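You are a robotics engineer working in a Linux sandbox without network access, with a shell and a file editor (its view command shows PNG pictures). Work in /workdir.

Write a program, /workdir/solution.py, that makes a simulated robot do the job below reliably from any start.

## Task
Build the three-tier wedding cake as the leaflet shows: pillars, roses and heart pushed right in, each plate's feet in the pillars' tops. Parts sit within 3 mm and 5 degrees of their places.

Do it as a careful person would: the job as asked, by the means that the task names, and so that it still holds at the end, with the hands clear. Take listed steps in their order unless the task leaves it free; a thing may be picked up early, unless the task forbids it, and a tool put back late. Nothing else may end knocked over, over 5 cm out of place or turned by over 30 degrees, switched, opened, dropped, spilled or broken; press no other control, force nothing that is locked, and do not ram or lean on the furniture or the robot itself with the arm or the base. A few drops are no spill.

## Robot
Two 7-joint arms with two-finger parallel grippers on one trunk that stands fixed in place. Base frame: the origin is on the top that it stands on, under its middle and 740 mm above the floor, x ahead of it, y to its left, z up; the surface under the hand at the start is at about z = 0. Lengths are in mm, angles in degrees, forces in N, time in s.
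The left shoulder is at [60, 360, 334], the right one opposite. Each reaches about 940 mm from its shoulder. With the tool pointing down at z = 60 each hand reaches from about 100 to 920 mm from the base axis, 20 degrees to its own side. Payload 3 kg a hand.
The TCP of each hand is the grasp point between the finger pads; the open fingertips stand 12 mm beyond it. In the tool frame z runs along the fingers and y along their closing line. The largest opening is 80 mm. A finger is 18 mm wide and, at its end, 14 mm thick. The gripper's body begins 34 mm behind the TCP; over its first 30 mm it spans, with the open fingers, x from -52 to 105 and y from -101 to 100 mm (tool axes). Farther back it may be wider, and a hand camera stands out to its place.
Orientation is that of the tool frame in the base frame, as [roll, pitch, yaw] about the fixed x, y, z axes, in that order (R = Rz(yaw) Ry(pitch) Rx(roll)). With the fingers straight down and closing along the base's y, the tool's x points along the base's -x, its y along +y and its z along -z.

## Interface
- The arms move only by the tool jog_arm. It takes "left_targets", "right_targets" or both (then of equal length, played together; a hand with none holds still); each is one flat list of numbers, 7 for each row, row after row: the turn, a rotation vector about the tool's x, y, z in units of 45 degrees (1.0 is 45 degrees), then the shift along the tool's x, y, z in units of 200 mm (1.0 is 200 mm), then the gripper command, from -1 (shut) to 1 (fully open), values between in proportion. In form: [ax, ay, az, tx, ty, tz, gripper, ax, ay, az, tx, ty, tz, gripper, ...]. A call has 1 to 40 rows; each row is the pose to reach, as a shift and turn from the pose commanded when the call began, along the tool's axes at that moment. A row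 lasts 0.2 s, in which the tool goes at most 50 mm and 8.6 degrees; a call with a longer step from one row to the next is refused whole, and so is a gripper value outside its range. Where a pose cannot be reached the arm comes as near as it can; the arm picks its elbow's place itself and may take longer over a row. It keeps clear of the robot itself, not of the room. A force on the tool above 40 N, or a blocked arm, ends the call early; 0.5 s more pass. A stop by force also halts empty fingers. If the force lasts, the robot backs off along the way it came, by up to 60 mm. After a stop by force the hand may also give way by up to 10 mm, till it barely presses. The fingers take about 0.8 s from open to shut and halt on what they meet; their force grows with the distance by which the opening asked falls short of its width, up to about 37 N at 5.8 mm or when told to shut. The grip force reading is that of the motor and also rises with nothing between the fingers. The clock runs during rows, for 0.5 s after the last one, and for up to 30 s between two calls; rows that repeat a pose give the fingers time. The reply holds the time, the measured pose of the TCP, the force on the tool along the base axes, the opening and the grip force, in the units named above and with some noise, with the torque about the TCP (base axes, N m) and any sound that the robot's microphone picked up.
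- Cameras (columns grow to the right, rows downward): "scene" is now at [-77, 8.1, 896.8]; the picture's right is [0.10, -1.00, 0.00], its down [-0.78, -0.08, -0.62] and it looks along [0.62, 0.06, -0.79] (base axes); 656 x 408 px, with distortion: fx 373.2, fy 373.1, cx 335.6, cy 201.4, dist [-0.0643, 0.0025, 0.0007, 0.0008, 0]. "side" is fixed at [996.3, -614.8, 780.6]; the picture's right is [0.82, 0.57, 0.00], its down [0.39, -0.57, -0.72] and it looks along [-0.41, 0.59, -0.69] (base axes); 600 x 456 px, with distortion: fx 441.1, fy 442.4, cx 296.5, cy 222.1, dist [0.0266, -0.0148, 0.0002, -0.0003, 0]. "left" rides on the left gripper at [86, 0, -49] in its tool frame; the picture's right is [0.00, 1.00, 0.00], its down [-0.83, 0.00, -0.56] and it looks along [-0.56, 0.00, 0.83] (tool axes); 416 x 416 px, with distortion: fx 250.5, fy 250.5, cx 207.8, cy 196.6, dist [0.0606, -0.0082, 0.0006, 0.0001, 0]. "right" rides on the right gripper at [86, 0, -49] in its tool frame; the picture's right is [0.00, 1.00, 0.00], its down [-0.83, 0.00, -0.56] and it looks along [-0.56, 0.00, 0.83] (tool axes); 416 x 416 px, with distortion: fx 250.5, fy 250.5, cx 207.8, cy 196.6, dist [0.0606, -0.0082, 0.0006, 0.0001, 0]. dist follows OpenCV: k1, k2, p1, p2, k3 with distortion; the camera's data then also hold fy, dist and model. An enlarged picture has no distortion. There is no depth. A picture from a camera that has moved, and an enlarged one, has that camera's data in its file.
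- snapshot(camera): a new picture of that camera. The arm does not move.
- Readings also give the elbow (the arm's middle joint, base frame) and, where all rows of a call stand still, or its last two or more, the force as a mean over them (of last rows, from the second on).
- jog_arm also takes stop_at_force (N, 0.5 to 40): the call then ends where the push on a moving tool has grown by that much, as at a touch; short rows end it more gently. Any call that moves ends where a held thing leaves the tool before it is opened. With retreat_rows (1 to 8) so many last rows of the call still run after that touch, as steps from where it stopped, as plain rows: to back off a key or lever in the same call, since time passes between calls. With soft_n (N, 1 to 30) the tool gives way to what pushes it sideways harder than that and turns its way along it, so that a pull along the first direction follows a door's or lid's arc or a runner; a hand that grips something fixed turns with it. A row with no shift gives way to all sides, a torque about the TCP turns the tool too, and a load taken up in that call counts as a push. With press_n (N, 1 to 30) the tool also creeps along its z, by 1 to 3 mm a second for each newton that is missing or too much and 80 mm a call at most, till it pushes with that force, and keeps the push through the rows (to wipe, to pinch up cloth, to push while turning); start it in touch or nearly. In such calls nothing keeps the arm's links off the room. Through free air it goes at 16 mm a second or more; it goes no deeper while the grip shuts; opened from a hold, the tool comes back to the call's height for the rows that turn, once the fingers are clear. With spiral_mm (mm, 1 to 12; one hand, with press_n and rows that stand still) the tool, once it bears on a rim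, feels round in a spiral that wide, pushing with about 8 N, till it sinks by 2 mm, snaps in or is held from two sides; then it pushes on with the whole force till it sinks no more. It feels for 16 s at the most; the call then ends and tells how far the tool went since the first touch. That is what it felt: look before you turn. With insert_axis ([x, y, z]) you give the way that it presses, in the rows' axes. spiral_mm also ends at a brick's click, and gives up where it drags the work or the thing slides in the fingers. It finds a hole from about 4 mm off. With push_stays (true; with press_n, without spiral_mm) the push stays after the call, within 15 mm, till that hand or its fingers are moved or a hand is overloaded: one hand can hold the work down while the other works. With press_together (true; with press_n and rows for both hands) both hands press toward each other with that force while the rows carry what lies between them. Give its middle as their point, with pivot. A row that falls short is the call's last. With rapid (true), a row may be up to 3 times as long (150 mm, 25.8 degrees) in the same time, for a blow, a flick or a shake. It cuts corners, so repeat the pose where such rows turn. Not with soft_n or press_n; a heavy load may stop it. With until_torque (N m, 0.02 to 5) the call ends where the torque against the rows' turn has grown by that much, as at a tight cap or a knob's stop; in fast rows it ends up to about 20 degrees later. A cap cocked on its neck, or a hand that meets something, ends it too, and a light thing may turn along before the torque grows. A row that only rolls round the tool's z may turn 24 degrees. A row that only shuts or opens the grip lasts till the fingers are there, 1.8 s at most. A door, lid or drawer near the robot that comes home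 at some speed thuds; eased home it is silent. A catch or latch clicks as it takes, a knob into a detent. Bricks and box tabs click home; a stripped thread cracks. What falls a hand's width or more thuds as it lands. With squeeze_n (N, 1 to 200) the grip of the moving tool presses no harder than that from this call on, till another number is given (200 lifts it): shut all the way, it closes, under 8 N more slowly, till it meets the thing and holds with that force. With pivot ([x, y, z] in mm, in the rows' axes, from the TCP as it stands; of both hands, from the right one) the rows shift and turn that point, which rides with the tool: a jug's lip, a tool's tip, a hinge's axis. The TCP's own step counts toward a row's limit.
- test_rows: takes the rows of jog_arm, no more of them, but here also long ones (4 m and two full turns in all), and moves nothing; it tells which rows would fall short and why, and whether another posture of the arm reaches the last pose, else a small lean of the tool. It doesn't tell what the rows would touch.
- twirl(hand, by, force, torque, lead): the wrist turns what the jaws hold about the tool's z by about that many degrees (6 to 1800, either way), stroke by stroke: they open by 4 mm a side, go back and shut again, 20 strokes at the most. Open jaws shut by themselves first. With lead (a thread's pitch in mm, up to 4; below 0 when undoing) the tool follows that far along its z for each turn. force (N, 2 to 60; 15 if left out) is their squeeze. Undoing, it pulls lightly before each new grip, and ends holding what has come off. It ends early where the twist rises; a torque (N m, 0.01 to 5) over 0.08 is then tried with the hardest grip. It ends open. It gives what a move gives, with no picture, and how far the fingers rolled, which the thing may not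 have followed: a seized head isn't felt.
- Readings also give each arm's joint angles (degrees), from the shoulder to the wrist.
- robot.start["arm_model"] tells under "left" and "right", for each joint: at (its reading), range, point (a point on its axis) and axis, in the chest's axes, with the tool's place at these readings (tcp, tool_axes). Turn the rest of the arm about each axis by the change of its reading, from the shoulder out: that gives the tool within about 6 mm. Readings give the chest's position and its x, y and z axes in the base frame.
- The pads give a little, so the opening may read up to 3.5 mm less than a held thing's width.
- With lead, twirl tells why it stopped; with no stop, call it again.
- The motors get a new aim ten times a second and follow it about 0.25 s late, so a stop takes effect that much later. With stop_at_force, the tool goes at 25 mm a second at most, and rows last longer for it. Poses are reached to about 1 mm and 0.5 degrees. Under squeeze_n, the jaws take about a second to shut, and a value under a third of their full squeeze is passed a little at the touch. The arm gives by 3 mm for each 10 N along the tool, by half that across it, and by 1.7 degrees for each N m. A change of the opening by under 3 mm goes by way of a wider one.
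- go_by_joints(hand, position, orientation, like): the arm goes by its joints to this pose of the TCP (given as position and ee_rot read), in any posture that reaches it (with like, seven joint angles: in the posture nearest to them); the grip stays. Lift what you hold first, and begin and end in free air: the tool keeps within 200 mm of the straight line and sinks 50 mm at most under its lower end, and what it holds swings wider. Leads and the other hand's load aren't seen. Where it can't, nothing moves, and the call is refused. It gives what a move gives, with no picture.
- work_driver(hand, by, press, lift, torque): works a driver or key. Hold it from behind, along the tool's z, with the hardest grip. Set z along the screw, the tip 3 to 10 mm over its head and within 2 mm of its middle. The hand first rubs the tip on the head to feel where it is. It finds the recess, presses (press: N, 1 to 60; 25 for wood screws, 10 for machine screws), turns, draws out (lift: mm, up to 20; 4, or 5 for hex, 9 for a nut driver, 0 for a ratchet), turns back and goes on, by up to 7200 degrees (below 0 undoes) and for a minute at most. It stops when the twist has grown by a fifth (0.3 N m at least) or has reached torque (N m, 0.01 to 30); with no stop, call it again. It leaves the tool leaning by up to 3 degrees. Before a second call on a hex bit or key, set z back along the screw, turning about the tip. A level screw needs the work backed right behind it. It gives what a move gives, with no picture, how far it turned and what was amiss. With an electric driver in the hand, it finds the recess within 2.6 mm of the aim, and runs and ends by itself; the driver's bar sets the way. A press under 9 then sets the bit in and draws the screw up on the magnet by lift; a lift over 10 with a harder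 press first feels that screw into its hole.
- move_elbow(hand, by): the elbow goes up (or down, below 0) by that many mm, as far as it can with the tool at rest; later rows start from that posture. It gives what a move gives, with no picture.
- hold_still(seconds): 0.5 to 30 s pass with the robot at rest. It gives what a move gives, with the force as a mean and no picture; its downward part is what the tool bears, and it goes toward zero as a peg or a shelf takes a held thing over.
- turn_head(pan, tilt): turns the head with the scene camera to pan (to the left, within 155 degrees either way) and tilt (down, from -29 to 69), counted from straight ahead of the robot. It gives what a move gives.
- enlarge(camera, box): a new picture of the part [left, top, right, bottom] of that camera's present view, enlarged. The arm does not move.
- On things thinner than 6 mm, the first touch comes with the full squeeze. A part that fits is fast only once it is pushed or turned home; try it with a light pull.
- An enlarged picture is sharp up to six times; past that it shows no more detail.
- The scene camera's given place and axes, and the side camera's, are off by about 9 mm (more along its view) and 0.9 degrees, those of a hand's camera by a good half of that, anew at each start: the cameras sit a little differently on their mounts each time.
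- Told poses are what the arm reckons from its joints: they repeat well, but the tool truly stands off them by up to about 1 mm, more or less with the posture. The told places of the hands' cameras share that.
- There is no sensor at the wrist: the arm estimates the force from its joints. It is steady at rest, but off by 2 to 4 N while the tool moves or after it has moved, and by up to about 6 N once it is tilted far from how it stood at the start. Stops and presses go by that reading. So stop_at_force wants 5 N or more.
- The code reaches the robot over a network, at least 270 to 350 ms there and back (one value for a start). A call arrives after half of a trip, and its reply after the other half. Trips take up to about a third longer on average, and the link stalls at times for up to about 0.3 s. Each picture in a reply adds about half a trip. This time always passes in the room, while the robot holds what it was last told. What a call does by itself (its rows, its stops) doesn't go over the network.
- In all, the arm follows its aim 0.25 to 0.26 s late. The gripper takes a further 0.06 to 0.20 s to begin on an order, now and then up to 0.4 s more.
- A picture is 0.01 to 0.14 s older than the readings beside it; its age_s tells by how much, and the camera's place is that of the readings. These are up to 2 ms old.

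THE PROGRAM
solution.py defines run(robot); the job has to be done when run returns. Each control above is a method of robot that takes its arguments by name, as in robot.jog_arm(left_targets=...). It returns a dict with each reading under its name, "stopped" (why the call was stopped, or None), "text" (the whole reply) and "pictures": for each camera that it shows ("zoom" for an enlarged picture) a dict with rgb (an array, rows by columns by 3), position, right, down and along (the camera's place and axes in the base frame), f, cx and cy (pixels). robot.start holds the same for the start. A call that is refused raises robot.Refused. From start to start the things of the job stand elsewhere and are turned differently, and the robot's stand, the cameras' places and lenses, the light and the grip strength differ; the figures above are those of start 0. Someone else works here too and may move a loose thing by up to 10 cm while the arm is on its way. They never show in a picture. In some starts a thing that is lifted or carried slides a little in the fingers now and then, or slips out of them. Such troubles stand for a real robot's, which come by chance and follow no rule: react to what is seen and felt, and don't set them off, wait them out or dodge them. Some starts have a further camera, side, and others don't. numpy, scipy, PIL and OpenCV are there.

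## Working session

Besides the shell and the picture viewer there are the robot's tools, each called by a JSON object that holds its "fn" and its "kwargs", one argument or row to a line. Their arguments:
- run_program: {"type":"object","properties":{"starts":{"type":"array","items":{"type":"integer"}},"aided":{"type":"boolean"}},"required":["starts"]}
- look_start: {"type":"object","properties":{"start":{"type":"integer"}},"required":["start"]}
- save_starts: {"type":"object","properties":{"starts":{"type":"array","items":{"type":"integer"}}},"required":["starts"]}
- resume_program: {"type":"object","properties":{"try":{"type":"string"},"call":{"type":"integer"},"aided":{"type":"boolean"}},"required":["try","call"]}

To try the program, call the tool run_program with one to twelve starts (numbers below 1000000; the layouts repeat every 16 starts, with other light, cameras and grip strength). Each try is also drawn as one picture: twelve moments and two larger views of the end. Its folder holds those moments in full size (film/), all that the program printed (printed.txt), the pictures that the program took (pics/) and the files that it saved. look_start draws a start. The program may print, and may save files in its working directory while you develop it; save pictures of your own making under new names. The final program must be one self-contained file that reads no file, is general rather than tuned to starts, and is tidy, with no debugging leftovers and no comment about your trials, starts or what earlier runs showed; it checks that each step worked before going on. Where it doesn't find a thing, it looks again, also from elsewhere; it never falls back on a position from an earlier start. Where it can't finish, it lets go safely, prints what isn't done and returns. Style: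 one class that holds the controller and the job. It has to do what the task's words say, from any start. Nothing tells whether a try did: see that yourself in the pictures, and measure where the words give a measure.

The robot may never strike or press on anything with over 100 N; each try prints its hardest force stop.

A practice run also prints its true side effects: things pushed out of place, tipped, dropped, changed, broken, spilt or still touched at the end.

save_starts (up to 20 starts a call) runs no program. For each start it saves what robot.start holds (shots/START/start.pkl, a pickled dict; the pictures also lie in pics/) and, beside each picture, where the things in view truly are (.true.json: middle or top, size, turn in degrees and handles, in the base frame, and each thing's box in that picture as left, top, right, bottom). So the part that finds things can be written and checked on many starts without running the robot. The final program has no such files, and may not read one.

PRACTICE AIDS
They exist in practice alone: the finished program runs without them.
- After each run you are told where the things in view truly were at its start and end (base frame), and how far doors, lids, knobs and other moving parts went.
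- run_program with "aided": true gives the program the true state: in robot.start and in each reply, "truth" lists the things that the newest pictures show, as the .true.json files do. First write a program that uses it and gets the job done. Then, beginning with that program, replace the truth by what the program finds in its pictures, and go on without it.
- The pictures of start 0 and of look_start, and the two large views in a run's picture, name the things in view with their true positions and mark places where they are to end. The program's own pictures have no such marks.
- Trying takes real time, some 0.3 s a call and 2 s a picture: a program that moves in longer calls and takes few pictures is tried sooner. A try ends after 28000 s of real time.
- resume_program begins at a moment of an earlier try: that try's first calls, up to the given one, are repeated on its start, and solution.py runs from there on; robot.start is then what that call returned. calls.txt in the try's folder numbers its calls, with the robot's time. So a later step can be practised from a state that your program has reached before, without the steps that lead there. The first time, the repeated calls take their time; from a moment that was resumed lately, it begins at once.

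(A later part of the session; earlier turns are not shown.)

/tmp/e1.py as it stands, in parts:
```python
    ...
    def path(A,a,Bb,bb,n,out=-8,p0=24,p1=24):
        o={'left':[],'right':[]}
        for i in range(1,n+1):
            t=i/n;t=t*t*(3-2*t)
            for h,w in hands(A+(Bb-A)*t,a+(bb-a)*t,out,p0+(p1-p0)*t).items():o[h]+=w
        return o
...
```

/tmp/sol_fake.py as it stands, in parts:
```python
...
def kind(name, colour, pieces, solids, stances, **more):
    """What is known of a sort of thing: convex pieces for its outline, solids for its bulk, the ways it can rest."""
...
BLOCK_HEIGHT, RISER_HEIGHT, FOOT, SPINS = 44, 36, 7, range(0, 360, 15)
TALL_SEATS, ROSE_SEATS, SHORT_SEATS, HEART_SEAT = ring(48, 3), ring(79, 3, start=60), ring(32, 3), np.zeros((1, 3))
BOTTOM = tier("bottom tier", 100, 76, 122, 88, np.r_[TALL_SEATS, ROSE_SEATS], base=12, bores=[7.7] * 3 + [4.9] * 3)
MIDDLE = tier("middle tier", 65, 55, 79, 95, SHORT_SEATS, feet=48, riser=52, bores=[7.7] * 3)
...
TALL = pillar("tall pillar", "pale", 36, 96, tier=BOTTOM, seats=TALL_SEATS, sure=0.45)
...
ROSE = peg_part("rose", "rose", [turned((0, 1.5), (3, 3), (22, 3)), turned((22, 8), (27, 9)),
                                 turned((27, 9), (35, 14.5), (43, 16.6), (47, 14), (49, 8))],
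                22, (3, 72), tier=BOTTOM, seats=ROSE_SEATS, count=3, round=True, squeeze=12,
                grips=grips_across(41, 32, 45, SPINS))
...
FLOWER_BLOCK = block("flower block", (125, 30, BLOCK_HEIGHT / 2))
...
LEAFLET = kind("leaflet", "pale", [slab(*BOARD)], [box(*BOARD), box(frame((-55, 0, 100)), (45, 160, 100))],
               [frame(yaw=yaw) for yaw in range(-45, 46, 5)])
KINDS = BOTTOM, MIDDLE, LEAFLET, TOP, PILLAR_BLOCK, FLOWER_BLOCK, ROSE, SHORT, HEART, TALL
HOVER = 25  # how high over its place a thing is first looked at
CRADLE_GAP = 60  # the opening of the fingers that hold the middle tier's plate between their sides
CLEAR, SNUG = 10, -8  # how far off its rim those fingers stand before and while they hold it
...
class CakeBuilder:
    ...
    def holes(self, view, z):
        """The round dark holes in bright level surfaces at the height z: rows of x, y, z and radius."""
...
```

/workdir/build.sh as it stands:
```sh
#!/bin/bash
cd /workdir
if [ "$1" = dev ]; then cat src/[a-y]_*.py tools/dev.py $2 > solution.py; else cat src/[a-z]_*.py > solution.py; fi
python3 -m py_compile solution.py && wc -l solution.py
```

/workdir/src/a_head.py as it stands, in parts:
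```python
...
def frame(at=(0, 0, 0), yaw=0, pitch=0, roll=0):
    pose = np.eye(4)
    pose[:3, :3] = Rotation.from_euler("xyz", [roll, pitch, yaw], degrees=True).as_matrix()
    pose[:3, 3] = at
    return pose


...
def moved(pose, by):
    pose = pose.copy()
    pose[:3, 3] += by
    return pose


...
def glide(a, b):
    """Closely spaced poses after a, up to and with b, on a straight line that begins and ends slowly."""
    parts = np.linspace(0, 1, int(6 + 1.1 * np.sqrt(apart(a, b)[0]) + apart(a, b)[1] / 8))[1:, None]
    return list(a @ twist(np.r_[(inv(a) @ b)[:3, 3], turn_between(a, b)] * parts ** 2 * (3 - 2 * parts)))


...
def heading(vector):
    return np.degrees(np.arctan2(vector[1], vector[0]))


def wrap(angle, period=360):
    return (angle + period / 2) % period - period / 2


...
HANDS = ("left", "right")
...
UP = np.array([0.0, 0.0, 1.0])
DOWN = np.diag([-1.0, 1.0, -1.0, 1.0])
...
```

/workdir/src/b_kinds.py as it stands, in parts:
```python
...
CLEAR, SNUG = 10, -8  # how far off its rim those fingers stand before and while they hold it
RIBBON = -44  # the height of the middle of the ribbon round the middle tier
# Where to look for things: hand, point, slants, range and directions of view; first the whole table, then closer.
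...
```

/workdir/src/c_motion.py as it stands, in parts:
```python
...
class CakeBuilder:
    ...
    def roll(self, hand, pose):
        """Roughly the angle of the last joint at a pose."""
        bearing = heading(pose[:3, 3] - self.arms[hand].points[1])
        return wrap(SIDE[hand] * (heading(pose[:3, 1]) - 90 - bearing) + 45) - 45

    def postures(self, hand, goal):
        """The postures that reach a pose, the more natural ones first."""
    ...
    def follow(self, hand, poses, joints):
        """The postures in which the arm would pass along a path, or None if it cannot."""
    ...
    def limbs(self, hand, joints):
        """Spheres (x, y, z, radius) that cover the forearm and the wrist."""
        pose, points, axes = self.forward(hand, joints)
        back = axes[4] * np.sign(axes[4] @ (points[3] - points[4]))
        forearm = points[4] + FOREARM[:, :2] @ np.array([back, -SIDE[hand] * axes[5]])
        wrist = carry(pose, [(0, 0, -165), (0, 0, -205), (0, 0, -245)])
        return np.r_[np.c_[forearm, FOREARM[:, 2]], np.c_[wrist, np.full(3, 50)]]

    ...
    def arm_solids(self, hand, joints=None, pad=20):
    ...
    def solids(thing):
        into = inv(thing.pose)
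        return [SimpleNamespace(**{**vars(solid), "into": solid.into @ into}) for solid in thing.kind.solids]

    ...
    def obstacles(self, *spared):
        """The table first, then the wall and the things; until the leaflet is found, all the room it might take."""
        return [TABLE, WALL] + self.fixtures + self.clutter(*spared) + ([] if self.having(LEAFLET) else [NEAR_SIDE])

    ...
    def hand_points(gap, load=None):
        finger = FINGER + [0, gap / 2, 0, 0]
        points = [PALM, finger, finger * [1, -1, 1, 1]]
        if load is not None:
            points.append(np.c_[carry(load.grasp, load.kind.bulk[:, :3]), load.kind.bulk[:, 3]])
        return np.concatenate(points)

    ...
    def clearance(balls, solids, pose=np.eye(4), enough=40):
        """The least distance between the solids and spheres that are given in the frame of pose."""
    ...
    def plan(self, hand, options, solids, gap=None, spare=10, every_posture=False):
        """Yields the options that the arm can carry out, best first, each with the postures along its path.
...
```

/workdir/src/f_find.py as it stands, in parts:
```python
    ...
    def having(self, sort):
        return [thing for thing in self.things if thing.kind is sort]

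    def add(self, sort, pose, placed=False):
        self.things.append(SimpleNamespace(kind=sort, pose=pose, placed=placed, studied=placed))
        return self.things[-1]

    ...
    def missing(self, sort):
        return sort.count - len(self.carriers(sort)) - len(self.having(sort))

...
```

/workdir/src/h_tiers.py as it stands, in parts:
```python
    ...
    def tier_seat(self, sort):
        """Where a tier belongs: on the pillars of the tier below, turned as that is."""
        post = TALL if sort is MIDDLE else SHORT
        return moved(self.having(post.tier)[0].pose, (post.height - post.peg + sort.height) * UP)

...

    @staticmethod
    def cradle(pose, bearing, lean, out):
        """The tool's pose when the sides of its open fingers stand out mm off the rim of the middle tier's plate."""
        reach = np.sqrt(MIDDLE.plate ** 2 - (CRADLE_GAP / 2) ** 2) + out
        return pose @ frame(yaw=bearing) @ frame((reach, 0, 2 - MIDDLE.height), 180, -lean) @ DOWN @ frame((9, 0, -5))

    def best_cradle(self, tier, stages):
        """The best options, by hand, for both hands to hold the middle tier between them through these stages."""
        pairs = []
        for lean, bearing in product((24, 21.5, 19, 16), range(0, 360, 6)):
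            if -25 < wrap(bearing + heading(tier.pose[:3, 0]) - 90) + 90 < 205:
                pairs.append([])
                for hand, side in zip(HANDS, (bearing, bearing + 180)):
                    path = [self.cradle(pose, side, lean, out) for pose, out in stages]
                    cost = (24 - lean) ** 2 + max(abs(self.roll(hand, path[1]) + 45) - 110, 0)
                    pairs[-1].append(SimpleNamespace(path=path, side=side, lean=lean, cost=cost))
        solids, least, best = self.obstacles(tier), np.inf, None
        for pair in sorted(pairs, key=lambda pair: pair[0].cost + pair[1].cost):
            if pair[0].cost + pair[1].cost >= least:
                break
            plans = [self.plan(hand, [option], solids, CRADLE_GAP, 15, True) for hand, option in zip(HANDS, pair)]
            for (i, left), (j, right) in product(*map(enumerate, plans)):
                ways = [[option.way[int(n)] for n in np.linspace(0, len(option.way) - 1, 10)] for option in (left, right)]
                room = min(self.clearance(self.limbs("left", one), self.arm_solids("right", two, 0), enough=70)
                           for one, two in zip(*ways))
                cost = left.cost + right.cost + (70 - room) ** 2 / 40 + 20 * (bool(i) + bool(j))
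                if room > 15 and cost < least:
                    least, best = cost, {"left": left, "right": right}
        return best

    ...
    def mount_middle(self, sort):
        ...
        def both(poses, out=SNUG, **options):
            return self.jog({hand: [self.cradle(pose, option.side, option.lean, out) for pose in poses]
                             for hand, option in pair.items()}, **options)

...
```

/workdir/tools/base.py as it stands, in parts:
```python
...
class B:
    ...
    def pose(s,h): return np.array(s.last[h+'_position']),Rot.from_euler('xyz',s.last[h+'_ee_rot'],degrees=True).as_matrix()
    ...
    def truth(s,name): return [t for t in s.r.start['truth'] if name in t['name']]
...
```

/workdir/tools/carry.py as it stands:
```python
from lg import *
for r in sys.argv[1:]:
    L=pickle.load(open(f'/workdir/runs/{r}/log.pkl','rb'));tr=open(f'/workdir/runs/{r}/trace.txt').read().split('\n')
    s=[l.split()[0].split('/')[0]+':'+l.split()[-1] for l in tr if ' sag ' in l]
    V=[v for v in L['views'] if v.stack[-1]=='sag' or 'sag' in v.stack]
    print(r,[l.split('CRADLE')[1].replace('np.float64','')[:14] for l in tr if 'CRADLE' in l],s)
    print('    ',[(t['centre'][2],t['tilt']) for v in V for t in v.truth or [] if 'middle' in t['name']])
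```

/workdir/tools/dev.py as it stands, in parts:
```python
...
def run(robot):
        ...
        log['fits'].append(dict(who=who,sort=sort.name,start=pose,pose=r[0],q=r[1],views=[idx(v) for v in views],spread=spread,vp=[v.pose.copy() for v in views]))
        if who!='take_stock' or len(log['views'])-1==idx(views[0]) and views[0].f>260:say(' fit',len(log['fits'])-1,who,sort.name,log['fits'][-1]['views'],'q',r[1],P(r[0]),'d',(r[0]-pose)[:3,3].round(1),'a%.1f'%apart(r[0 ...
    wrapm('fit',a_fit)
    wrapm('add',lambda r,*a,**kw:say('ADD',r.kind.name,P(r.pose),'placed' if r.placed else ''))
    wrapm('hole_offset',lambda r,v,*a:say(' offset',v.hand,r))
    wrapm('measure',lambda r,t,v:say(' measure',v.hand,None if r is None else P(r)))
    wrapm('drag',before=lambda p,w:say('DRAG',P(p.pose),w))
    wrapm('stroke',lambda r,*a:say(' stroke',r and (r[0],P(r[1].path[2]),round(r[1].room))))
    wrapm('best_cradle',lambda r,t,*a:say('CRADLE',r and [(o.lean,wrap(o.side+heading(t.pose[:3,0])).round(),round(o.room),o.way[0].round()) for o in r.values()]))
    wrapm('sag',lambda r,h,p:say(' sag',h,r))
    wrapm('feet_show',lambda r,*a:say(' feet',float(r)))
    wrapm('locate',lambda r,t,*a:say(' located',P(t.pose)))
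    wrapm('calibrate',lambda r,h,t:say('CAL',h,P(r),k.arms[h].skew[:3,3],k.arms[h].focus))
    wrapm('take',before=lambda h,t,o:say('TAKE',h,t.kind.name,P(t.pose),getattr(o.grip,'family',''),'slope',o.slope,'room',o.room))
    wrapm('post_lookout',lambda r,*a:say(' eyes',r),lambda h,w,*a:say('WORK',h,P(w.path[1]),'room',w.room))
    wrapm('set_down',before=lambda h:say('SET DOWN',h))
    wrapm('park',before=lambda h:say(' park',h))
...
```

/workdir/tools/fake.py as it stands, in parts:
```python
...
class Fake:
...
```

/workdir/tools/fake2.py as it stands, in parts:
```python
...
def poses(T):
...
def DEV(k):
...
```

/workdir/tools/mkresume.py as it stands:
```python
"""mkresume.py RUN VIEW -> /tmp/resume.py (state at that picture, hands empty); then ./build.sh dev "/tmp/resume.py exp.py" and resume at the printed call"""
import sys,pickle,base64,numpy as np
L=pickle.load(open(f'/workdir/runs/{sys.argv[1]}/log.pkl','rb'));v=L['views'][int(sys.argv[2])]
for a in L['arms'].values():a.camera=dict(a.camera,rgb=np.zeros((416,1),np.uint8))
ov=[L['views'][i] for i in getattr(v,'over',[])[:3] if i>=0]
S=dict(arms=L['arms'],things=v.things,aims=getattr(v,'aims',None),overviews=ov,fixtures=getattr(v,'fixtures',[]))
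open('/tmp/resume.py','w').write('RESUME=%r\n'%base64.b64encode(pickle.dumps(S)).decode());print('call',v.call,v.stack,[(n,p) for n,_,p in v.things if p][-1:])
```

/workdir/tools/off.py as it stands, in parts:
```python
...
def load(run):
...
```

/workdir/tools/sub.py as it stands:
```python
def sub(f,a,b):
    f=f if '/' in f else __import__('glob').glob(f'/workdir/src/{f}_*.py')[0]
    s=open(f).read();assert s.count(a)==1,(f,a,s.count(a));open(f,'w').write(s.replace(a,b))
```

```bash
cd /workdir && export PYTHONPATH=$PYTHONPATH:tools && ./build.sh dev && cat > /tmp/t16.py <<'E'
src=open('/workdir/tools/fake2.py').read().split('def DEV')[0]
exec(src)
ALL=pickle.load(open('/workdir/tools/alltruth.pkl','rb')) if os.path.exists('/workdir/tools/alltruth.pkl') else {}
for N in map(int,sys.argv[1:]):
  k=CakeBuilder(Fake(N,M))
  for s,P in poses(ALL.get(N) or truth(N)):
    if not(s is ROSE or s is TALL):k.add(s,P,s is BOTTOM)
  if not k.having(LEAFLET):k.add(LEAFLET,frame((312,-283,0),-12))
  if k.missing(BOTTOM):k.add(BOTTOM,frame((615,50,88),180),True)
  C=k.having(BOTTOM)[0].pose
  for r in ROSE_SEATS:k.add(ROSE,C@frame(r-22*UP),True)
  for r in TALL_SEATS:k.add(TALL,C@frame(r-36*UP),True)
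  tier=k.having(MIDDLE)[0];start=tier.pose;seat=k.tier_seat(MIDDLE)
  lifted, over = moved(start, (seat[2, 3] + HOVER - start[2, 3]) * UP), moved(seat, HOVER * UP)
  raised, low, across = moved(start, 15 * UP), moved(seat, (FOOT + 1) * UP), glide(lifted, over)
  stages = [(moved(start, 90 * UP), CLEAR), (moved(start, 40 * UP), CLEAR), (start, CLEAR), (start, SNUG)]
  stages += [(pose, SNUG) for pose in [lifted] + across[5::6] + [over, low]]+ [(low, CLEAR), (moved(low, 90 * UP), CLEAR)]
  sol=k.obstacles(tier)
  def cr(pose,bearing,lean,out,flip):
    reach = np.sqrt(79 ** 2 - 30 ** 2) + out
    return pose @ frame(yaw=bearing) @ frame((reach, 0, 2 - MIDDLE.height), 180, -lean) @ DOWN @ frame((9, 0, -5))@frame(yaw=180*flip)
  print('layout',N,'missing',[s.name for s in (FLOWER_BLOCK,LEAFLET) if k.missing(s)])
  for lean in (26,32,38,45):
    res={}
    for W in range(-20,200,10):
      b=W-heading(start[:3,0]);P={}
      for h,side in zip(HANDS,(b,b+180)):
        for fl in (0,1):
          P[h,fl]=list(k.plan(h,[SimpleNamespace(path=[cr(p,side,lean,o,fl) for p,o in stages],cost=0)],sol,60,15,True))
      for a,c in product((0,1),(0,1)):
        best=None
        for l,r in product(P['left',a],P['right',c]):
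          ways = [[o.way[int(n)] for n in np.linspace(0, len(o.way) - 1, 10)] for o in (l, r)]
          room = min(k.clearance(k.limbs("left", one), k.arm_solids("right", two, 0), enough=70) for one, two in zip(*ways))
          if room>15 and (best is None or room>best[2]):best=(W,round(min(l.room,r.room)),round(room))
        if best:res.setdefault('oi'[a]+'oi'[c],[]).append('%d:%d/%d'%best)
    print(' ',lean,{a:' '.join(b) for a,b in res.items()},flush=True)
E
ls tools/*.pkl; python3 -c "
import pickle
s=pickle.load(open('shots/0/start.pkl','rb'));print(s['arm_model']['left']['range'],s['arm_model']['right']['range'])"; (time python3 /tmp/t16.py 5 15 > /tmp/o1 &  python3 /tmp/t16.py 14 0 >/tmp/o2; wait); cat /tmp/o1 /tmp/o2
```

```text
1701 solution.py
[[-164.0, 164.0], [-99.0, 99.0], [-164.0, 164.0], [6.0, 174.0], [-164.0, 164.0], [-33.0, 179.0], [-209.0, 119.0]] [[-164.0, 164.0], [-99.0, 99.0], [-164.0, 164.0], [6.0, 174.0], [-164.0, 164.0], [-33.0, 179.0], [-209.0, 119.0]]
layout 5 missing []
  26 {'io': '30:5/70', 'ii': '30:5/70'}
  32 {}
  38 {}
  45 {}
layout 15 missing []
  26 {'io': '20:10/70 30:8/70', 'ii': '20:10/70 30:8/70'}
  32 {'io': '30:8/70', 'ii': '30:8/70'}
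  38 {'io': '30:8/70', 'ii': '30:8/70'}
  45 {}
layout 14 missing ['flower block']
  26 {'io': '30:12/70 40:7/70', 'ii': '30:12/70 40:7/70'}
  32 {'io': '40:2/70', 'ii': '40:2/70'}
  38 {}
  45 {}
layout 0 missing ['flower block']
  26 {'io': '20:11/36 30:12/70 40:9/70 50:9/70 60:5/70 70:12/70 80:15/70 90:11/70', 'ii': '20:11/36 30:12/70 40:9/70 50:9/70 60:5/70 70:12/70 80:15/70 100:9/70 110:9/70', 'oo': '40:6/70 50:9/70 60:5/70 70:12/70 80:15/70 90:11/70', 'oi': '40:6/70 50:9/70 60:5/70 70:12/70 80:15/70 100:9/70 110:9/70'}
  32 {'oo': '50:4/70 70:11/70 80:9/70 90:6/70', 'oi': '50:4/70 70:11/70 80:9/70 90:13/70 100:9/70 110:8/70', 'io': '50:4/70 70:11/70 80:9/70 90:6/70', 'ii': '50:4/70 70:11/70 80:9/70 90:13/70 100:9/70 110:8/70'}
  38 {'oo': '70:9/70 80:2/70', 'io': '70:9/70 80:2/70', 'oi': '80:2/70 100:4/70 120:1/70', 'ii': '80:2/70 100:4/70 120:1/70'}
  45 {}ls: cannot access 'tools/*.pkl': No such file or directory

real	0m25.291s
user	0m25.023s
sys	0m0.074s
```

```bash
cd /workdir && export PYTHONPATH=$PYTHONPATH:tools && cat > /tmp/t17.py <<'E'
src=open('/workdir/tools/fake2.py').read().split('def DEV')[0]
exec(src)
SORT={s.name:s for s in KINDS}
def world(N):
  k=CakeBuilder(Fake(N,M))
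  run={5:'021_start117',14:'021_start110',2:'021_start114',8:'021_start104',10:'021_start122',0:'016_start0',1:'019_start1',3:'019_start3',6:'015_start6'}.get(N)
  if run:
    L=pickle.load(open(f'/workdir/runs/{run}/log.pkl','rb'))
    v=[v for v in L['views'] if 'take' in v.stack][0];T=[(SORT[n],p) for n,p,_ in v.things];del L
  else:T=poses(truth(N))
  for s,P in T:
    if not(s is ROSE or s is TALL):k.add(s,P,s is BOTTOM)
  if not k.having(LEAFLET):k.add(LEAFLET,frame((312,-283,0),-12))
  C=k.having(BOTTOM)[0].pose
  for r in ROSE_SEATS:k.add(ROSE,C@frame(r-22*UP),True)
  for r in TALL_SEATS:k.add(TALL,C@frame(r-36*UP),True)
  tier=k.having(MIDDLE)[0]
  y=[t['yaw'] for t in truth(N) if 'middle' in t['name']][0];tier.pose=frame(tier.pose[:3,3],y+90)
  return k,tier
if __name__=='__main__':
 for N in map(int,sys.argv[1:]):
  k,tier=world(N);start=tier.pose;seat=k.tier_seat(MIDDLE)
  lifted, over = moved(start, (seat[2, 3] + HOVER - start[2, 3]) * UP), moved(seat, HOVER * UP)
  raised, low, across = moved(start, 15 * UP), moved(seat, (FOOT + 1) * UP), glide(lifted, over)
  stages = [(moved(start, 90 * UP), CLEAR), (moved(start, 40 * UP), CLEAR), (start, CLEAR), (start, SNUG)]
  stages += [(pose, SNUG) for pose in [lifted] + across[5::6] + [over, low]]+ [(low, CLEAR), (moved(low, 90 * UP), CLEAR)]
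  sol=k.obstacles(tier);pts=k.hand_points(60)
  def cr(pose,bearing,lean,out,flip):
    reach = np.sqrt(79 ** 2 - 30 ** 2) + out
    return pose @ frame(yaw=bearing) @ frame((reach, 0, 2 - MIDDLE.height), 180, -lean) @ DOWN @ frame((9, 0, -5))@frame(yaw=180*flip)
  print('layout',N,[(t.kind.name,t.pose[:2,3].round(),round(heading(t.pose[:3,0]))) for t in k.things if t.kind.name in('flower block','leaflet','middle tier')])
  for lean in (27,33):
    for W in range(10,70,10):
      b=W-heading(start[:3,0]);s='%d W%d'%(lean,W)
      for h,side,fl in (('left',b,1),('right',b+180,0)):
        path=[cr(p,side,lean,o,fl) for p,o in stages]
        cl=min((k.clearance(pts,k.solids(t),p),t.kind.name[:6],i) for i,p in enumerate(path) for t in k.things if t is not tier);res=[]
        for q in k.postures(h,path[0]):
            w=k.follow(h,path,q);res.append('nof' if not w else '%.0f %s'%min((k.clearance(k.limbs(h,x),k.solids(t)),t.kind.name[:4]) for x in w for t in k.things if t is not tier))
        s+=' | %s %.0f %s %d %s'%(h[0],*cl,res)
      print(s,flush=True)
E
(python3 /tmp/t17.py 5 15 > /tmp/o1 &  python3 /tmp/t17.py 14  >/tmp/o2; wait); cat /tmp/o1 /tmp/o2
```

```text
layout 5 [('leaflet', array([ 329., -145.]), 3), ('middle tier', array([566., 319.]), 173), ('flower block', array([719., 360.]), 98)]
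27 W10 | l -11 heart 2 ['40 bott', '40 bott', '40 bott'] | r 10 tall p 10 ['8 leaf', '-17 leaf', '-5 leaf']
27 W20 | l -4 heart 2 ['40 bott', '40 bott', '40 bott'] | r 8 tall p 10 ['3 leaf', '-24 leaf', '8 leaf']
27 W30 | l 4 heart 2 ['40 bott', '40 bott', '40 bott'] | r 11 tall p 10 ['-7 leaf', '-25 leaf', '23 leaf']
27 W40 | l -11 heart 2 ['39 hear', '39 hear', '39 hear'] | r 16 tall p 10 ['-11 leaf', '-20 leaf', '21 leaf']
27 W50 | l -11 heart 2 ['39 hear', '39 hear', '39 hear'] | r 4 bottom 2 ['-4 leaf', '-15 leaf', '27 leaf']
27 W60 | l 6 heart 2 ['40 bott', '40 bott', '40 bott'] | r -12 rose 2 ['16 leaf', '-6 leaf', '38 leaf']
33 W10 | l -19 heart 2 ['nof', 'nof', 'nof'] | r 10 tall p 10 ['7 leaf', '-25 leaf', '-24 leaf']
33 W20 | l -9 heart 2 ['40 bott', '40 bott', '40 bott'] | r 8 tall p 10 ['-13 leaf', '-36 leaf', '-16 leaf']
33 W30 | l -3 heart 2 ['32 hear', '32 hear', '32 hear'] | r 10 tall p 10 ['-24 leaf', '-26 leaf', '-0 leaf']
33 W40 | l -16 heart 2 ['29 hear', '29 hear', '29 hear'] | r 16 tall p 10 ['-27 leaf', '-14 leaf', '4 leaf']
33 W50 | l -17 heart 2 ['29 hear', '29 hear', '29 hear'] | r 3 bottom 2 ['-24 leaf', '-13 leaf', '4 leaf']
33 W60 | l -3 heart 2 ['34 hear', '34 hear', '34 hear'] | r -10 bottom 2 ['5 leaf', '-23 leaf', '20 leaf']
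layout 15 [('middle tier', array([591., 292.]), -177), ('leaflet', array([ 312., -283.]), -12), ('flower block', array([798., 313.]), 93)]
27 W10 | l 16 flower 2 ['nof', 'nof', 'nof'] | r 15 tall p 9 ['-6 leaf', '3 leaf', '24 leaf']
27 W20 | l 14 tall p 9 ['40 bott', '40 bott', '40 bott'] | r 10 tall p 9 ['-19 leaf', '8 leaf', '10 leaf']
27 W30 | l 9 tall p 9 ['40 bott', '40 bott', '40 bott'] | r 8 tall p 9 ['-19 leaf', '15 leaf', '10 leaf']
27 W40 | l 9 tall p 9 ['40 bott', '40 bott', '40 bott'] | r -7 bottom 2 ['-2 leaf', '17 leaf', '27 leaf']
27 W50 | l 12 tall p 9 ['40 bott', '40 bott', '40 bott'] | r -20 bottom 2 ['31 leaf', '21 leaf', '40 bott']
27 W60 | l 17 heart 2 ['40 bott', '40 bott', '40 bott'] | r -25 bottom 2 ['40 bott', '25 tall', '40 bott']
33 W10 | l 11 flower 2 ['nof', 'nof', 'nof'] | r 15 tall p 9 ['-18 leaf', '3 leaf', '1 leaf']
33 W20 | l 13 flower 2 ['nof', 'nof', 'nof'] | r 10 tall p 9 ['-11 leaf', '21 leaf', '-14 leaf']
33 W30 | l 9 tall p 9 ['33 hear', '33 hear', '33 hear'] | r 8 tall p 9 ['-27 leaf', '25 leaf', '-15 leaf']
33 W40 | l 8 tall p 9 ['37 hear', '37 hear', '37 hear'] | r -7 bottom 2 ['-26 leaf', '19 leaf', '-6 leaf']
33 W50 | l 12 tall p 9 ['40 bott', '40 bott', '40 bott'] | r -25 bottom 2 ['0 leaf', '18 leaf', '26 leaf']
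33 W60 | l 9 heart 2 ['40 bott', '40 bott', '40 bott'] | r -28 bottom 2 ['34 rose', '27 leaf', '33 rose']
layout 14 [('leaflet', array([ 330., -134.]), 14), ('middle tier', array([551., 288.]), -162), ('flower block', array([723., 335.]), 99)]
27 W10 | l 1 heart 2 ['nof', 'nof', 'nof'] | r 15 tall p 10 ['-2 leaf', '-10 leaf', '22 leaf']
27 W20 | l 7 flower 2 ['nof', 'nof', 'nof'] | r 19 tall p 10 ['-12 leaf', '-6 leaf', '16 leaf']
27 W30 | l 7 flower 2 ['40 bott', '40 bott', '40 bott'] | r 12 tall p 10 ['-22 leaf', '-1 leaf', '15 leaf']
27 W40 | l 7 flower 2 ['40 bott', '40 bott', '40 bott'] | r 9 tall p 10 ['-21 leaf', '4 leaf', '12 leaf']
27 W50 | l 7 heart 2 ['40 bott', '40 bott', '40 bott'] | r -6 bottom 2 ['-5 leaf', '5 leaf', '29 leaf']
27 W60 | l 10 tall p 10 ['40 bott', '40 bott', '40 bott'] | r -18 bottom 2 ['24 leaf', '10 leaf', '40 bott']
33 W10 | l -4 heart 2 ['nof', 'nof', 'nof'] | r 14 tall p 10 ['-18 leaf', '-16 leaf', '-3 leaf']
33 W20 | l -2 flower 2 ['nof', 'nof', 'nof'] | r 19 tall p 10 ['-31 leaf', '-8 leaf', '-7 leaf']
33 W30 | l -2 flower 2 ['nof', 'nof', 'nof'] | r 12 tall p 10 ['-38 leaf', '3 leaf', '-9 leaf']
33 W40 | l -2 flower 2 ['29 hear', '29 hear', '29 hear'] | r 8 tall p 10 ['-33 leaf', '14 leaf', '-20 leaf']
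33 W50 | l 2 heart 2 ['30 hear', '30 hear', '30 hear'] | r -6 bottom 3 ['-22 leaf', '-1 leaf', '0 leaf']
33 W60 | l 4 heart 2 ['40 bott', '40 bott', '40 bott'] | r -25 bottom 2 ['10 leaf', '-11 leaf', '25 leaf']
```

```bash
cd /workdir && export PYTHONPATH=$PYTHONPATH:tools && grep -n CRADLE runs/021_start110/trace.txt | cut -c1-220; n=$(grep -n CRADLE runs/021_start110/trace.txt | head -1 | cut -d: -f1); sed -n "$((n-12)),$((n+42))p" runs/021_start110/trace.txt | cut -c1-150; python3 tools/carry.py 021_start104 021_start114 021_start110 019_start1 019_start3 016_start0 015_start6
```

```text
521:569/742 #277 CRADLE [(19, np.float64(24.0), 2, array([ -32.,   35.,   37.,  106.,  -14.,   63., -145.])), (19, np.float64(-156.0), 15, array([ 58.,  40.,  -2.,  96., -19.,  30.,  48.]))]
579:669/872 #308 CRADLE [(19, np.float64(28.0), 2, array([ -34.,   35.,   37.,  108.,  -12.,   61., -143.])), (19, np.float64(-152.0), 13, array([ 58.,  39.,  -1.,  97., -18.,  28.,  43.]))]
553/710 #271   . jog l 18 [339.6 530.2 420.3] t179.8 y179.9 lag [0.51 0.22] F [-0.7  2.2 -0.6] gap 45.20 0.00 
556/713 #272   . jog r 12 [539.2 195.8 252.6] t169.1 y-101.1 lag [0.53 0.31] F [-0.9  0.6  1.1] gap 32.50 0.20 
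556/715 #273   photo 107 right ['waiting_tier', 'locate', 'look']
556/715 #273  measure right [550.6 288.2  95. ] t0.0 y-161.7
556/715 #273  park right
564/722 #274   . jog r 31 [ 339.5 -529.1  420.7] t179.8 y-180.0 lag [1.25 0.22] F [-0.8  0.  -0.6] gap 32.50 0.10 
566/724 #275   . go_ r 0 [ 340.2 -529.8  420.1] t179.9 y-179.9 lag [0.27 0.17] F [-2.5  0.4  0.5] gap 32.50 0.00 
569/726 #276   . jog l 11 [500.8 319.  263.9] t179.6 y149.6 lag [0.81 0.12] F [0. 1. 1.] gap 45.20 0.10 
569/728 #277   photo 108 left ['waiting_tier', 'locate', 'look']
569/728 #277  measure left [550.9 288.   95. ] t0.0 y-161.7
569/728 #277  fit 136 locate middle tier [107, 108] q 0.78 [550.7 288.5  94.7] t0.6 y-161.7 d [-0.   0.4 -0.3] a0.6
569/728 #277  located [550.7 288.1  95. ] t0.0 y-161.7
569/742 #277 CRADLE [(19, np.float64(24.0), 2, array([ -32.,   35.,   37.,  106.,  -14.,   63., -145.])), (19, np.float64(-156.0), 15, array([ 58.,  4
569/742 #277  park right
590/760 #278   . jog l 30 [635.4 326.4 130.1] t161.0 y24.3 lag [0.38 0.22] F [-1.7  0.6 -1.4] gap 60.30 0.00 
598/768 #279   . jog r 35 [465.6 250.1 129.1] t161.1 y-155.8 lag [0.85 0.18] F [-0.6  0.6 -0.3] gap 59.50 0.10 
600/770 #280   . go_ r 0 [465.8 249.9 129.9] t160.9 y-155.8 lag [0.24 0.23] F [-0.5  0.7  0.2] gap 59.50 0.20 
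600/772 #281   photo 109 left ['build', 'persist', 'mount_middle']
600/774 #282   photo 110 right ['build', 'persist', 'mount_middle']
600/774 #282  fit 137 refit middle tier [109, 110] q 0.55 [550.7 288.1  95. ] t0.0 y-161.7 d [-0. -0.  0.] a0.0
602/775 #283   . jog l 3 [636.  326.4  69. ] t161.0 y24.3 lag [0.9  0.22] F [ 0.4  1.9 -1.7] gap 60.30 0.10 
602/775 #283   . jog r 3 [465.6 249.5  70. ] t160.9 y-155.7 lag [0.34 0.14] F [-0.2  0.5  0.6] gap 59.50 0.10 
605/778 #284   . jog l 8 [636.1 326.8  39.7] t161.0 y24.4 lag [0.59 0.19] F [ 0.9  2.  -1.1] gap 60.30 0.00 
605/778 #284   . jog r 8 [465.6 249.5  39.3] t160.9 y-155.7 lag [0.58 0.14] F [-0.5  1.3  1.1] gap 59.50 0.00 
606/780 #285   . jog l 4 [627.9 322.5  40.2] t161.0 y24.4 lag [0.71 0.19] F [0.8 2.4 0.3] gap 60.30 0.00 
606/780 #285   . jog r 4 [473.9 252.7  39.8] t160.9 y-155.7 lag [0.7  0.14] F [0.7 0.3 1.6] gap 59.50 0.10 
612/789 #286   . jog l 24 [621.4 320.5  40.6] t161.1 y24.3 lag [2.73 0.24] F [5.  4.9 0.6] gap 60.60 0.80 
612/789 #286   . jog r 24 [479.6 256.7  39.2] t161.0 y-155.6 lag [2.71 0.06] F [-5.8 -2.2  2.2] gap 59.80 0.30 
615/794 #287   . jog l 10 [619.9 319.9  54.5] t161.1 y24.3 lag [1.11 0.24] F [ 2.7  3.  -3.2] gap 60.30 0.50 
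615/794 #287   . jog r 10 [480.7 256.7  53.7] t161.0 y-155.7 lag [1.92 0.04] F [-3.5  0.7 -0.4] gap 59.80 1.10 
615/795 #288   photo 111 left ['mount_middle', '<genexpr>', 'sag']
615/795 #288  sag left 2.50
615/797 #289   photo 112 right ['mount_middle', '<genexpr>', 'sag']
615/797 #289  sag right 0.50
625/807 #290   . jog l 40 [688.9  58.9 176. ] t161.1 y6.1 lag [1.05 0.1 ] F [0.2 1.8 0.5] gap 60.30 0.10 
625/807 #290   . jog r 40 [540.1  43.2 176.5] t161.0 y-173.8 lag [0.32 0.14] F [-0.9  1.5  0.7] gap 59.50 0.20 
626/809 #291   . jog l 2 [690.1  58.3 176.4] t161.1 y6.2 lag [0.64 0.24] F [-0.3  1.4  0.3] gap 60.30 0.10 
626/809 #291   . jog r 2 [539.7  42.2 176.6] t160.9 y-173.7 lag [0.69 0.33] F [-0.6  1.4  1. ] gap 59.50 0.10 
626/810 #292   photo 113 left ['persist', 'mount_middle', 'sag']
626/810 #292  sag left inf
626/812 #293   photo 114 right ['persist', 'mount_middle', 'sag']
626/812 #293  sag right inf
628/813 #294   . jog l 2 [707.9  59.9 176.3] t161.0 y6.1 lag [0.54 0.13] F [0.3 1.  0. ] gap 60.30 0.10 
628/813 #294   . jog r 2 [522.3  40.1 176.5] t160.9 y-173.7 lag [0.34 0.39] F [-2.3  2.4  0.4] gap 59.50 0.20 
630/815 #295   . jog l 6 [707.7  59.9 266.6] t161.1 y6.2 lag [0.26 0.24] F [ 2.1  0.7 -0.2] gap 60.30 0.00 
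630/815 #295   . jog r 6 [522.2  39.8 266.6] t160.9 y-173.7 lag [0.48 0.33] F [-0.7  0.   1.4] gap 59.50 0.00 
630/815 #295 SETBACK the middle tier slipped from between the hands
630/815 #295 RECOVER
630/815 #295  park left
638/821 #296   . jog l 31 [340.5 529.8 419.6] t180.0 y180.0 lag [0.7 0. ] F [ 0.8  1.6 -0.8] gap 60.30 0.10 
642/825 #297   . jog r 17 [ 650.1 -231.2  397. ] t146.1 y119.0 lag [0.19 0.3 ] F [0.2 0.  1. ] gap 59.50 0.00 
642/826 #298   photo 115 right ['survey', 'scan', 'look']
647/831 #299   . jog l 15 [622.7 254.8 393.5] t146.0 y89.9 lag [0.74 0.26] F [-0.4  2.8 -0.2] gap 60.30 0.10 
647/832 #300   photo 116 left ['survey', 'scan', 'look']
647/834 #301   photo 117 left ['survey', 'scan', 'take_stock']
021_start104 [' [(24, (39.0),'] ['527:1.75', '527:1.00', '539:-0.25', '539:2.50', '553:-0.25', '553:0.00']
     [(76.0, 1), (76.0, 1), (198.0, 1), (198.0, 1), (174.0, 0), (174.0, 0)]
021_start114 [' [(21.5, (65.0'] ['435:2.50', '435:0.50', '446:4.00', '446:-0.25', '460:0.25', '460:0.50']
     [(75.0, 1), (75.0, 1), (197.0, 2), (197.0, 2), (174.0, 0), (174.0, 0)]
021_start110 [' [(19, (24.0),', ' [(19, (28.0),'] ['615:2.50', '615:0.50', '626:inf', '626:inf', '715:5.75', '715:14.50']
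     [(75.0, 2), (75.0, 2), (62.0, 0), (62.0, 0), (69.0, 5), (62.0, 0)]
019_start1 [] ['386:2.00', '386:1.50', '396:2.50', '396:1.50', '411:0.75', '411:0.25']
     [(76.0, 0), (76.0, 0), (197.0, 1), (197.0, 1), (174.0, 0), (174.0, 0)]
019_start3 [] ['438:1.00', '438:1.00', '450:2.50', '450:1.75', '464:0.00', '464:0.00']
     [(76.0, 1), (76.0, 1), (197.0, 0), (197.0, 1), (174.0, 0), (174.0, 0)]
016_start0 [] ['431:2.00', '431:2.00', '443:4.00', '443:2.00']
     [(75.0, 2), (75.0, 2), (196.0, 2), (196.0, 2)]
015_start6 [] []
     []
```

```bash
cd /workdir && export PYTHONPATH=$PYTHONPATH:tools
python3 - <<'E'
from lg import *
L=pickle.load(open('runs/021_start110/log.pkl','rb'))
for i in (108,111,113,117):print(i,[t for t in L['views'][i].truth if 'middle' in t['name']])
print([t for t in L['views'][-1].truth if 'middle' in t['name']])
E
python3 tools/mkresume.py 021_start110 108; cat tools/fake.py | head -50
```

```text
108 [{'name': 'middle cake tier', 'centre': [550.0, 288.0, 62.0], 'size': [158.0, 158.0, 66.0], 'yaw': 108.0, 'tilt': 0, 'foot_top_z': [29.0, 95.0]}]
111 [{'name': 'middle cake tier', 'centre': [552.0, 289.0, 75.0], 'size': [158.0, 158.0, 66.0], 'yaw': 109.0, 'tilt': 2, 'foot_top_z': [39.0, 110.0]}]
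113 [{'name': 'middle cake tier', 'centre': [550.0, 290.0, 62.0], 'size': [158.0, 158.0, 66.0], 'yaw': 106.0, 'tilt': 0, 'foot_top_z': [29.0, 95.0]}]
117 [{'name': 'middle cake tier', 'centre': [550.0, 290.0, 62.0], 'size': [158.0, 158.0, 66.0], 'yaw': 106.0, 'tilt': 0, 'foot_top_z': [29.0, 95.0]}]
[{'name': 'middle cake tier', 'centre': [571.0, 303.0, 61.0], 'size': [158.0, 158.0, 66.0], 'yaw': 105.0, 'tilt': 3, 'foot_top_z': [23.0, 100.0]}]
call 277 ['mount_middle', 'waiting_tier', 'locate', 'look'] [('tall pillar', True)]
"""kinematic stand-in for the robot, to shake out bugs before a real try"""
import pickle,sys,numpy as np,runpy
from scipy.spatial.transform import Rotation as Rot
sys.path.insert(0,'/workdir/tools')
from kin import truth
class Fake:
    class Refused(Exception):pass
    def __init__(s,n,M):
        s.M=M;s.start=pickle.load(open(f'/workdir/shots/{n}/start.pkl','rb'));s.start['truth']=truth(n);s.r=dict(s.start);s.k=M['CakeBuilder'](s);s.cmd={h:s.k.tool(h) for h in('left','right')};s.n=0
    def put(s,h,P,q=None):
        q=s.k.inverse(h,P,np.array(s.r[h+'_joint angles'] if q is None else q,float))
        if q is None:print('   fake: row falls short',h,P[:3,3].round());return
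        s.cmd[h]=P;s.r[h+'_joint angles']=q.tolist();s.r[h+'_position']=P[:3,3].tolist();s.r[h+'_ee_rot']=Rot.from_matrix(P[:3,:3]).as_euler('xyz',degrees=True).tolist()
    def jog_arm(s,**k):
        s.r=dict(s.r);s.n+=1
        for h in('left','right'):
            if h+'_targets' in k:
                R=np.array(k[h+'_targets']).reshape(-1,7);assert len(R)<=40;P0=s.cmd[h];last=P0
                for r in R:
                    P=P0@s.M['twist'](np.r_[r[3:6]*200,r[:3]*45]);d,a=s.M['apart'](last,P);assert d<50 and a<8.6,(d,a);last=P;s.put(h,P)
                s.r[h+'_finger_gap']=(r[6]+1)*40
        s.r['time_s']+=0.9+0.2*len(R);return s.r
    def go_by_joints(s,hand,position,orientation,like):
        s.r=dict(s.r);s.gbj=getattr(s,'gbj',0)+1;s.put(hand,s.M['frame'](position,*orientation[::-1]),like);s.r['time_s']+=3;return s.r
    def enlarge(s,camera,box):
        C=s.cmd[camera]@s.k.arms[camera].mount;c=s.start['pictures'][camera];z=416/(box[2]-box[0])
        return dict(pictures=dict(zoom=dict(rgb=np.full((416,416,3),100,np.uint8),position=C[:3,3],right=C[:3,0],down=C[:3,1],along=C[:3,2],f=c['f']*z,cx=(c['cx']-box[0])*z,cy=(c['cy']-box[1])*z)))
if __name__=='__main__':
    M=runpy.run_path('/workdir/solution.py');M['run'](Fake(int(sys.argv[1]),M))
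```

```bash
cd /workdir && export PYTHONPATH=$PYTHONPATH:tools && python3 - <<'E'
from sub import sub
s=open('src/h_tiers.py').read()
a=s.index("    @staticmethod\n    def cradle");b=s.index("            for (i, left), (j, right) in product")
s=s[:a]+'''    @staticmethod
    def cradle(pose, hold, out):
        """The tool's pose when the sides of its open fingers stand out mm off the rim of the middle tier's plate.

        hold gives the side that they come from, their lean, and a spin of 180 if the camera is to be on the inside.
        """
        reach = np.sqrt(MIDDLE.plate ** 2 - (CRADLE_GAP / 2) ** 2) + out
        rim = pose @ frame(yaw=hold.side) @ frame((reach, 0, 2 - MIDDLE.height), 180, -hold.lean)
        return rim @ DOWN @ frame((9, 0, -1), hold.spin)

    def best_cradle(self, tier, stages):
        """The best options, by hand, for both hands to hold the middle tier between them through these stages."""
        pairs = []
        for lean, bearing, spins in product(LEANS, range(0, 360, 6), ((0, 0), (180, 0), (0, 180))):
            if -25 < wrap(bearing + heading(tier.pose[:3, 0]) - 90) + 90 < 205:
                pairs.append([])
                for hand, side, spin in zip(HANDS, (bearing, bearing + 180), spins):
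                    hold = SimpleNamespace(side=side, lean=lean, spin=spin)
                    hold.path = [self.cradle(pose, hold, out) for pose, out in stages]
                    hold.cost = (LEANS[0] - lean) ** 2 + spin / 5 + max(abs(self.roll(hand, hold.path[1]) + 45) - 110, 0)
                    pairs[-1].append(hold)
        solids, least, best = self.obstacles(tier), np.inf, None
        for pair in sorted(pairs, key=lambda pair: pair[0].cost + pair[1].cost):
            if pair[0].cost + pair[1].cost >= least:
                break
            plans = [self.plan(hand, [option], solids, CRADLE_GAP, 12, True) for hand, option in zip(HANDS, pair)]
'''+s[b:]
open('src/h_tiers.py','w').write(s)
sub('h',"self.cradle(pose, option.side, option.lean, out)","self.cradle(pose, option, out)")
sub('b',"RIBBON = -44","LEANS = 30, 27, 24.5, 22, 19  # how far they lean from the vertical, to bear it from below\nRIBBON = -44")
sub('tools/dev.py',"[(o.lean,wrap(o.side+heading(t.pose[:3,0])).round(),round(o.room),o.way[0].round()) for o in r.values()]","[(o.lean,o.spin,int(wrap(o.side+heading(t.pose[:3,0]))),round(o.room)) for o in r.values()]")
E
./build.sh dev; cat > /tmp/t18.py <<'E'
import sys
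a=sys.argv[1:];exec(open('/tmp/t17.py').read().split("if __name__")[0])
for N in map(int,a):
  k,tier=world(N);start=tier.pose;seat=k.tier_seat(MIDDLE)
  lifted, over = moved(start, (seat[2, 3] + HOVER - start[2, 3]) * UP), moved(seat, HOVER * UP)
  raised, low, across = moved(start, 15 * UP), moved(seat, (FOOT + 1) * UP), glide(lifted, over)
  stages = [(moved(start, 90 * UP), CLEAR), (moved(start, 40 * UP), CLEAR), (start, CLEAR), (start, SNUG)]
  stages += [(pose, SNUG) for pose in [lifted] + across[5::6] + [over, low]]+ [(low, CLEAR), (moved(low, 90 * UP), CLEAR)]
  t=time.time();r=k.best_cradle(tier,stages)
  print(N,[s.name for s in (FLOWER_BLOCK,) if k.missing(s)],r and [(o.lean,o.spin,int(wrap(o.side+heading(start[:3,0]))),round(o.room),round(o.cost),o.way[0].round().astype(int).tolist()) for o in r.values()],round(time.time()-t),flush=True)
E
(python3 /tmp/t18.py 5 15 0 1 2 3 4 6 > /tmp/o1 2>&1 &  python3 /tmp/t18.py 14 7 8 9 10 11 12 13 >/tmp/o2 2>&1; wait); cat /tmp/o1 /tmp/o2
```

```text
1707 solution.py
5 [] [(27, 180, 29, 3, 102, [-5, 35, 1, 97, 11, 73, 20]), (27, 0, -151, 8, 19, [79, 48, -25, 93, 8, 20, 29])] 20
15 [] [(30, 180, 20, 11, 37, [-1, 44, 2, 83, 9, 82, 18]), (30, 0, -159, 7, 14, [32, 49, 29, 88, -68, 37, 80])] 10
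0 [] [(30, 0, 80, 12, 0, [-23, 16, 1, 130, 31, 55, -145]), (30, 0, -100, 12, 0, [46, 48, 13, 89, 12, 17, -38])] 2
1 [] [(30, 0, 47, 11, 1, [-8, 26, 2, 114, 20, 65, -152]), (30, 0, -133, 12, 0, [61, 37, -6, 110, -13, 4, 23])] 4
2 [] [(30, 0, 71, 12, 0, [-14, 15, 2, 132, 32, 53, -144]), (30, 0, -108, 2, 75, [68, 38, -11, 105, 56, 14, -63])] 26
3 [] [(30, 0, 56, 7, 14, [-12, 21, 2, 121, 23, 61, -150]), (30, 0, -124, 11, 1, [56, 38, 1, 108, -5, 4, 5])] 4
4 ['flower block'] [(30, 0, 45, 10, 2, [-12, 27, 1, 112, 17, 67, -156]), (30, 0, -134, 11, 1, [63, 43, -6, 99, -16, 10, 28])] 4
6 [] [(30, 0, 51, 6, 27, [-10, 26, 2, 114, 21, 64, -150]), (30, 0, -128, 8, 13, [55, 39, -1, 106, -7, 5, 10])] 12
14 [] [(27, 180, 30, 3, 102, [-3, 33, 1, 102, 13, 70, 22]), (27, 0, -150, 11, 10, [79, 42, -24, 103, 5, 15, 29])] 22
7 [] [(30, 0, 93, 12, 0, [-18, 8, 0, 144, 43, 46, -140]), (30, 0, -87, 10, 4, [39, 43, 17, 96, 23, 21, -64])] 6
8 [] [(27, 0, 38, 12, 9, [-10, 24, 1, 117, 14, 64, -160]), (27, 0, -142, 11, 10, [82, 44, -22, 99, 7, 16, 24])] 7
9 ['flower block'] [(27, 0, 47, 12, 9, [-17, 19, 0, 125, 15, 61, -161]), (27, 0, -133, 12, 9, [83, 47, -20, 92, 12, 18, 14])] 5
10 [] [(30, 180, 20, 6, 58, [1, 34, 1, 99, 11, 75, 18]), (30, 0, -159, 7, 14, [66, 38, -10, 103, -39, 19, 73])] 20
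11 ['flower block'] [(30, 0, 44, 12, 0, [-9, 26, 2, 114, 19, 66, -154]), (30, 0, -136, 12, 0, [64, 38, -9, 107, -18, 6, 32])] 2
12 [] [(30, 0, 47, 11, 1, [-4, 25, 3, 116, 22, 63, -148]), (30, 0, -133, 12, 0, [59, 32, -7, 120, -12, -1, 19])] 3
13 [] [(30, 0, 24, 12, 0, [1, 22, 2, 119, 14, 66, -162]), (30, 0, -156, 11, 1, [95, 36, -34, 117, -12, 10, 58])] 6
```

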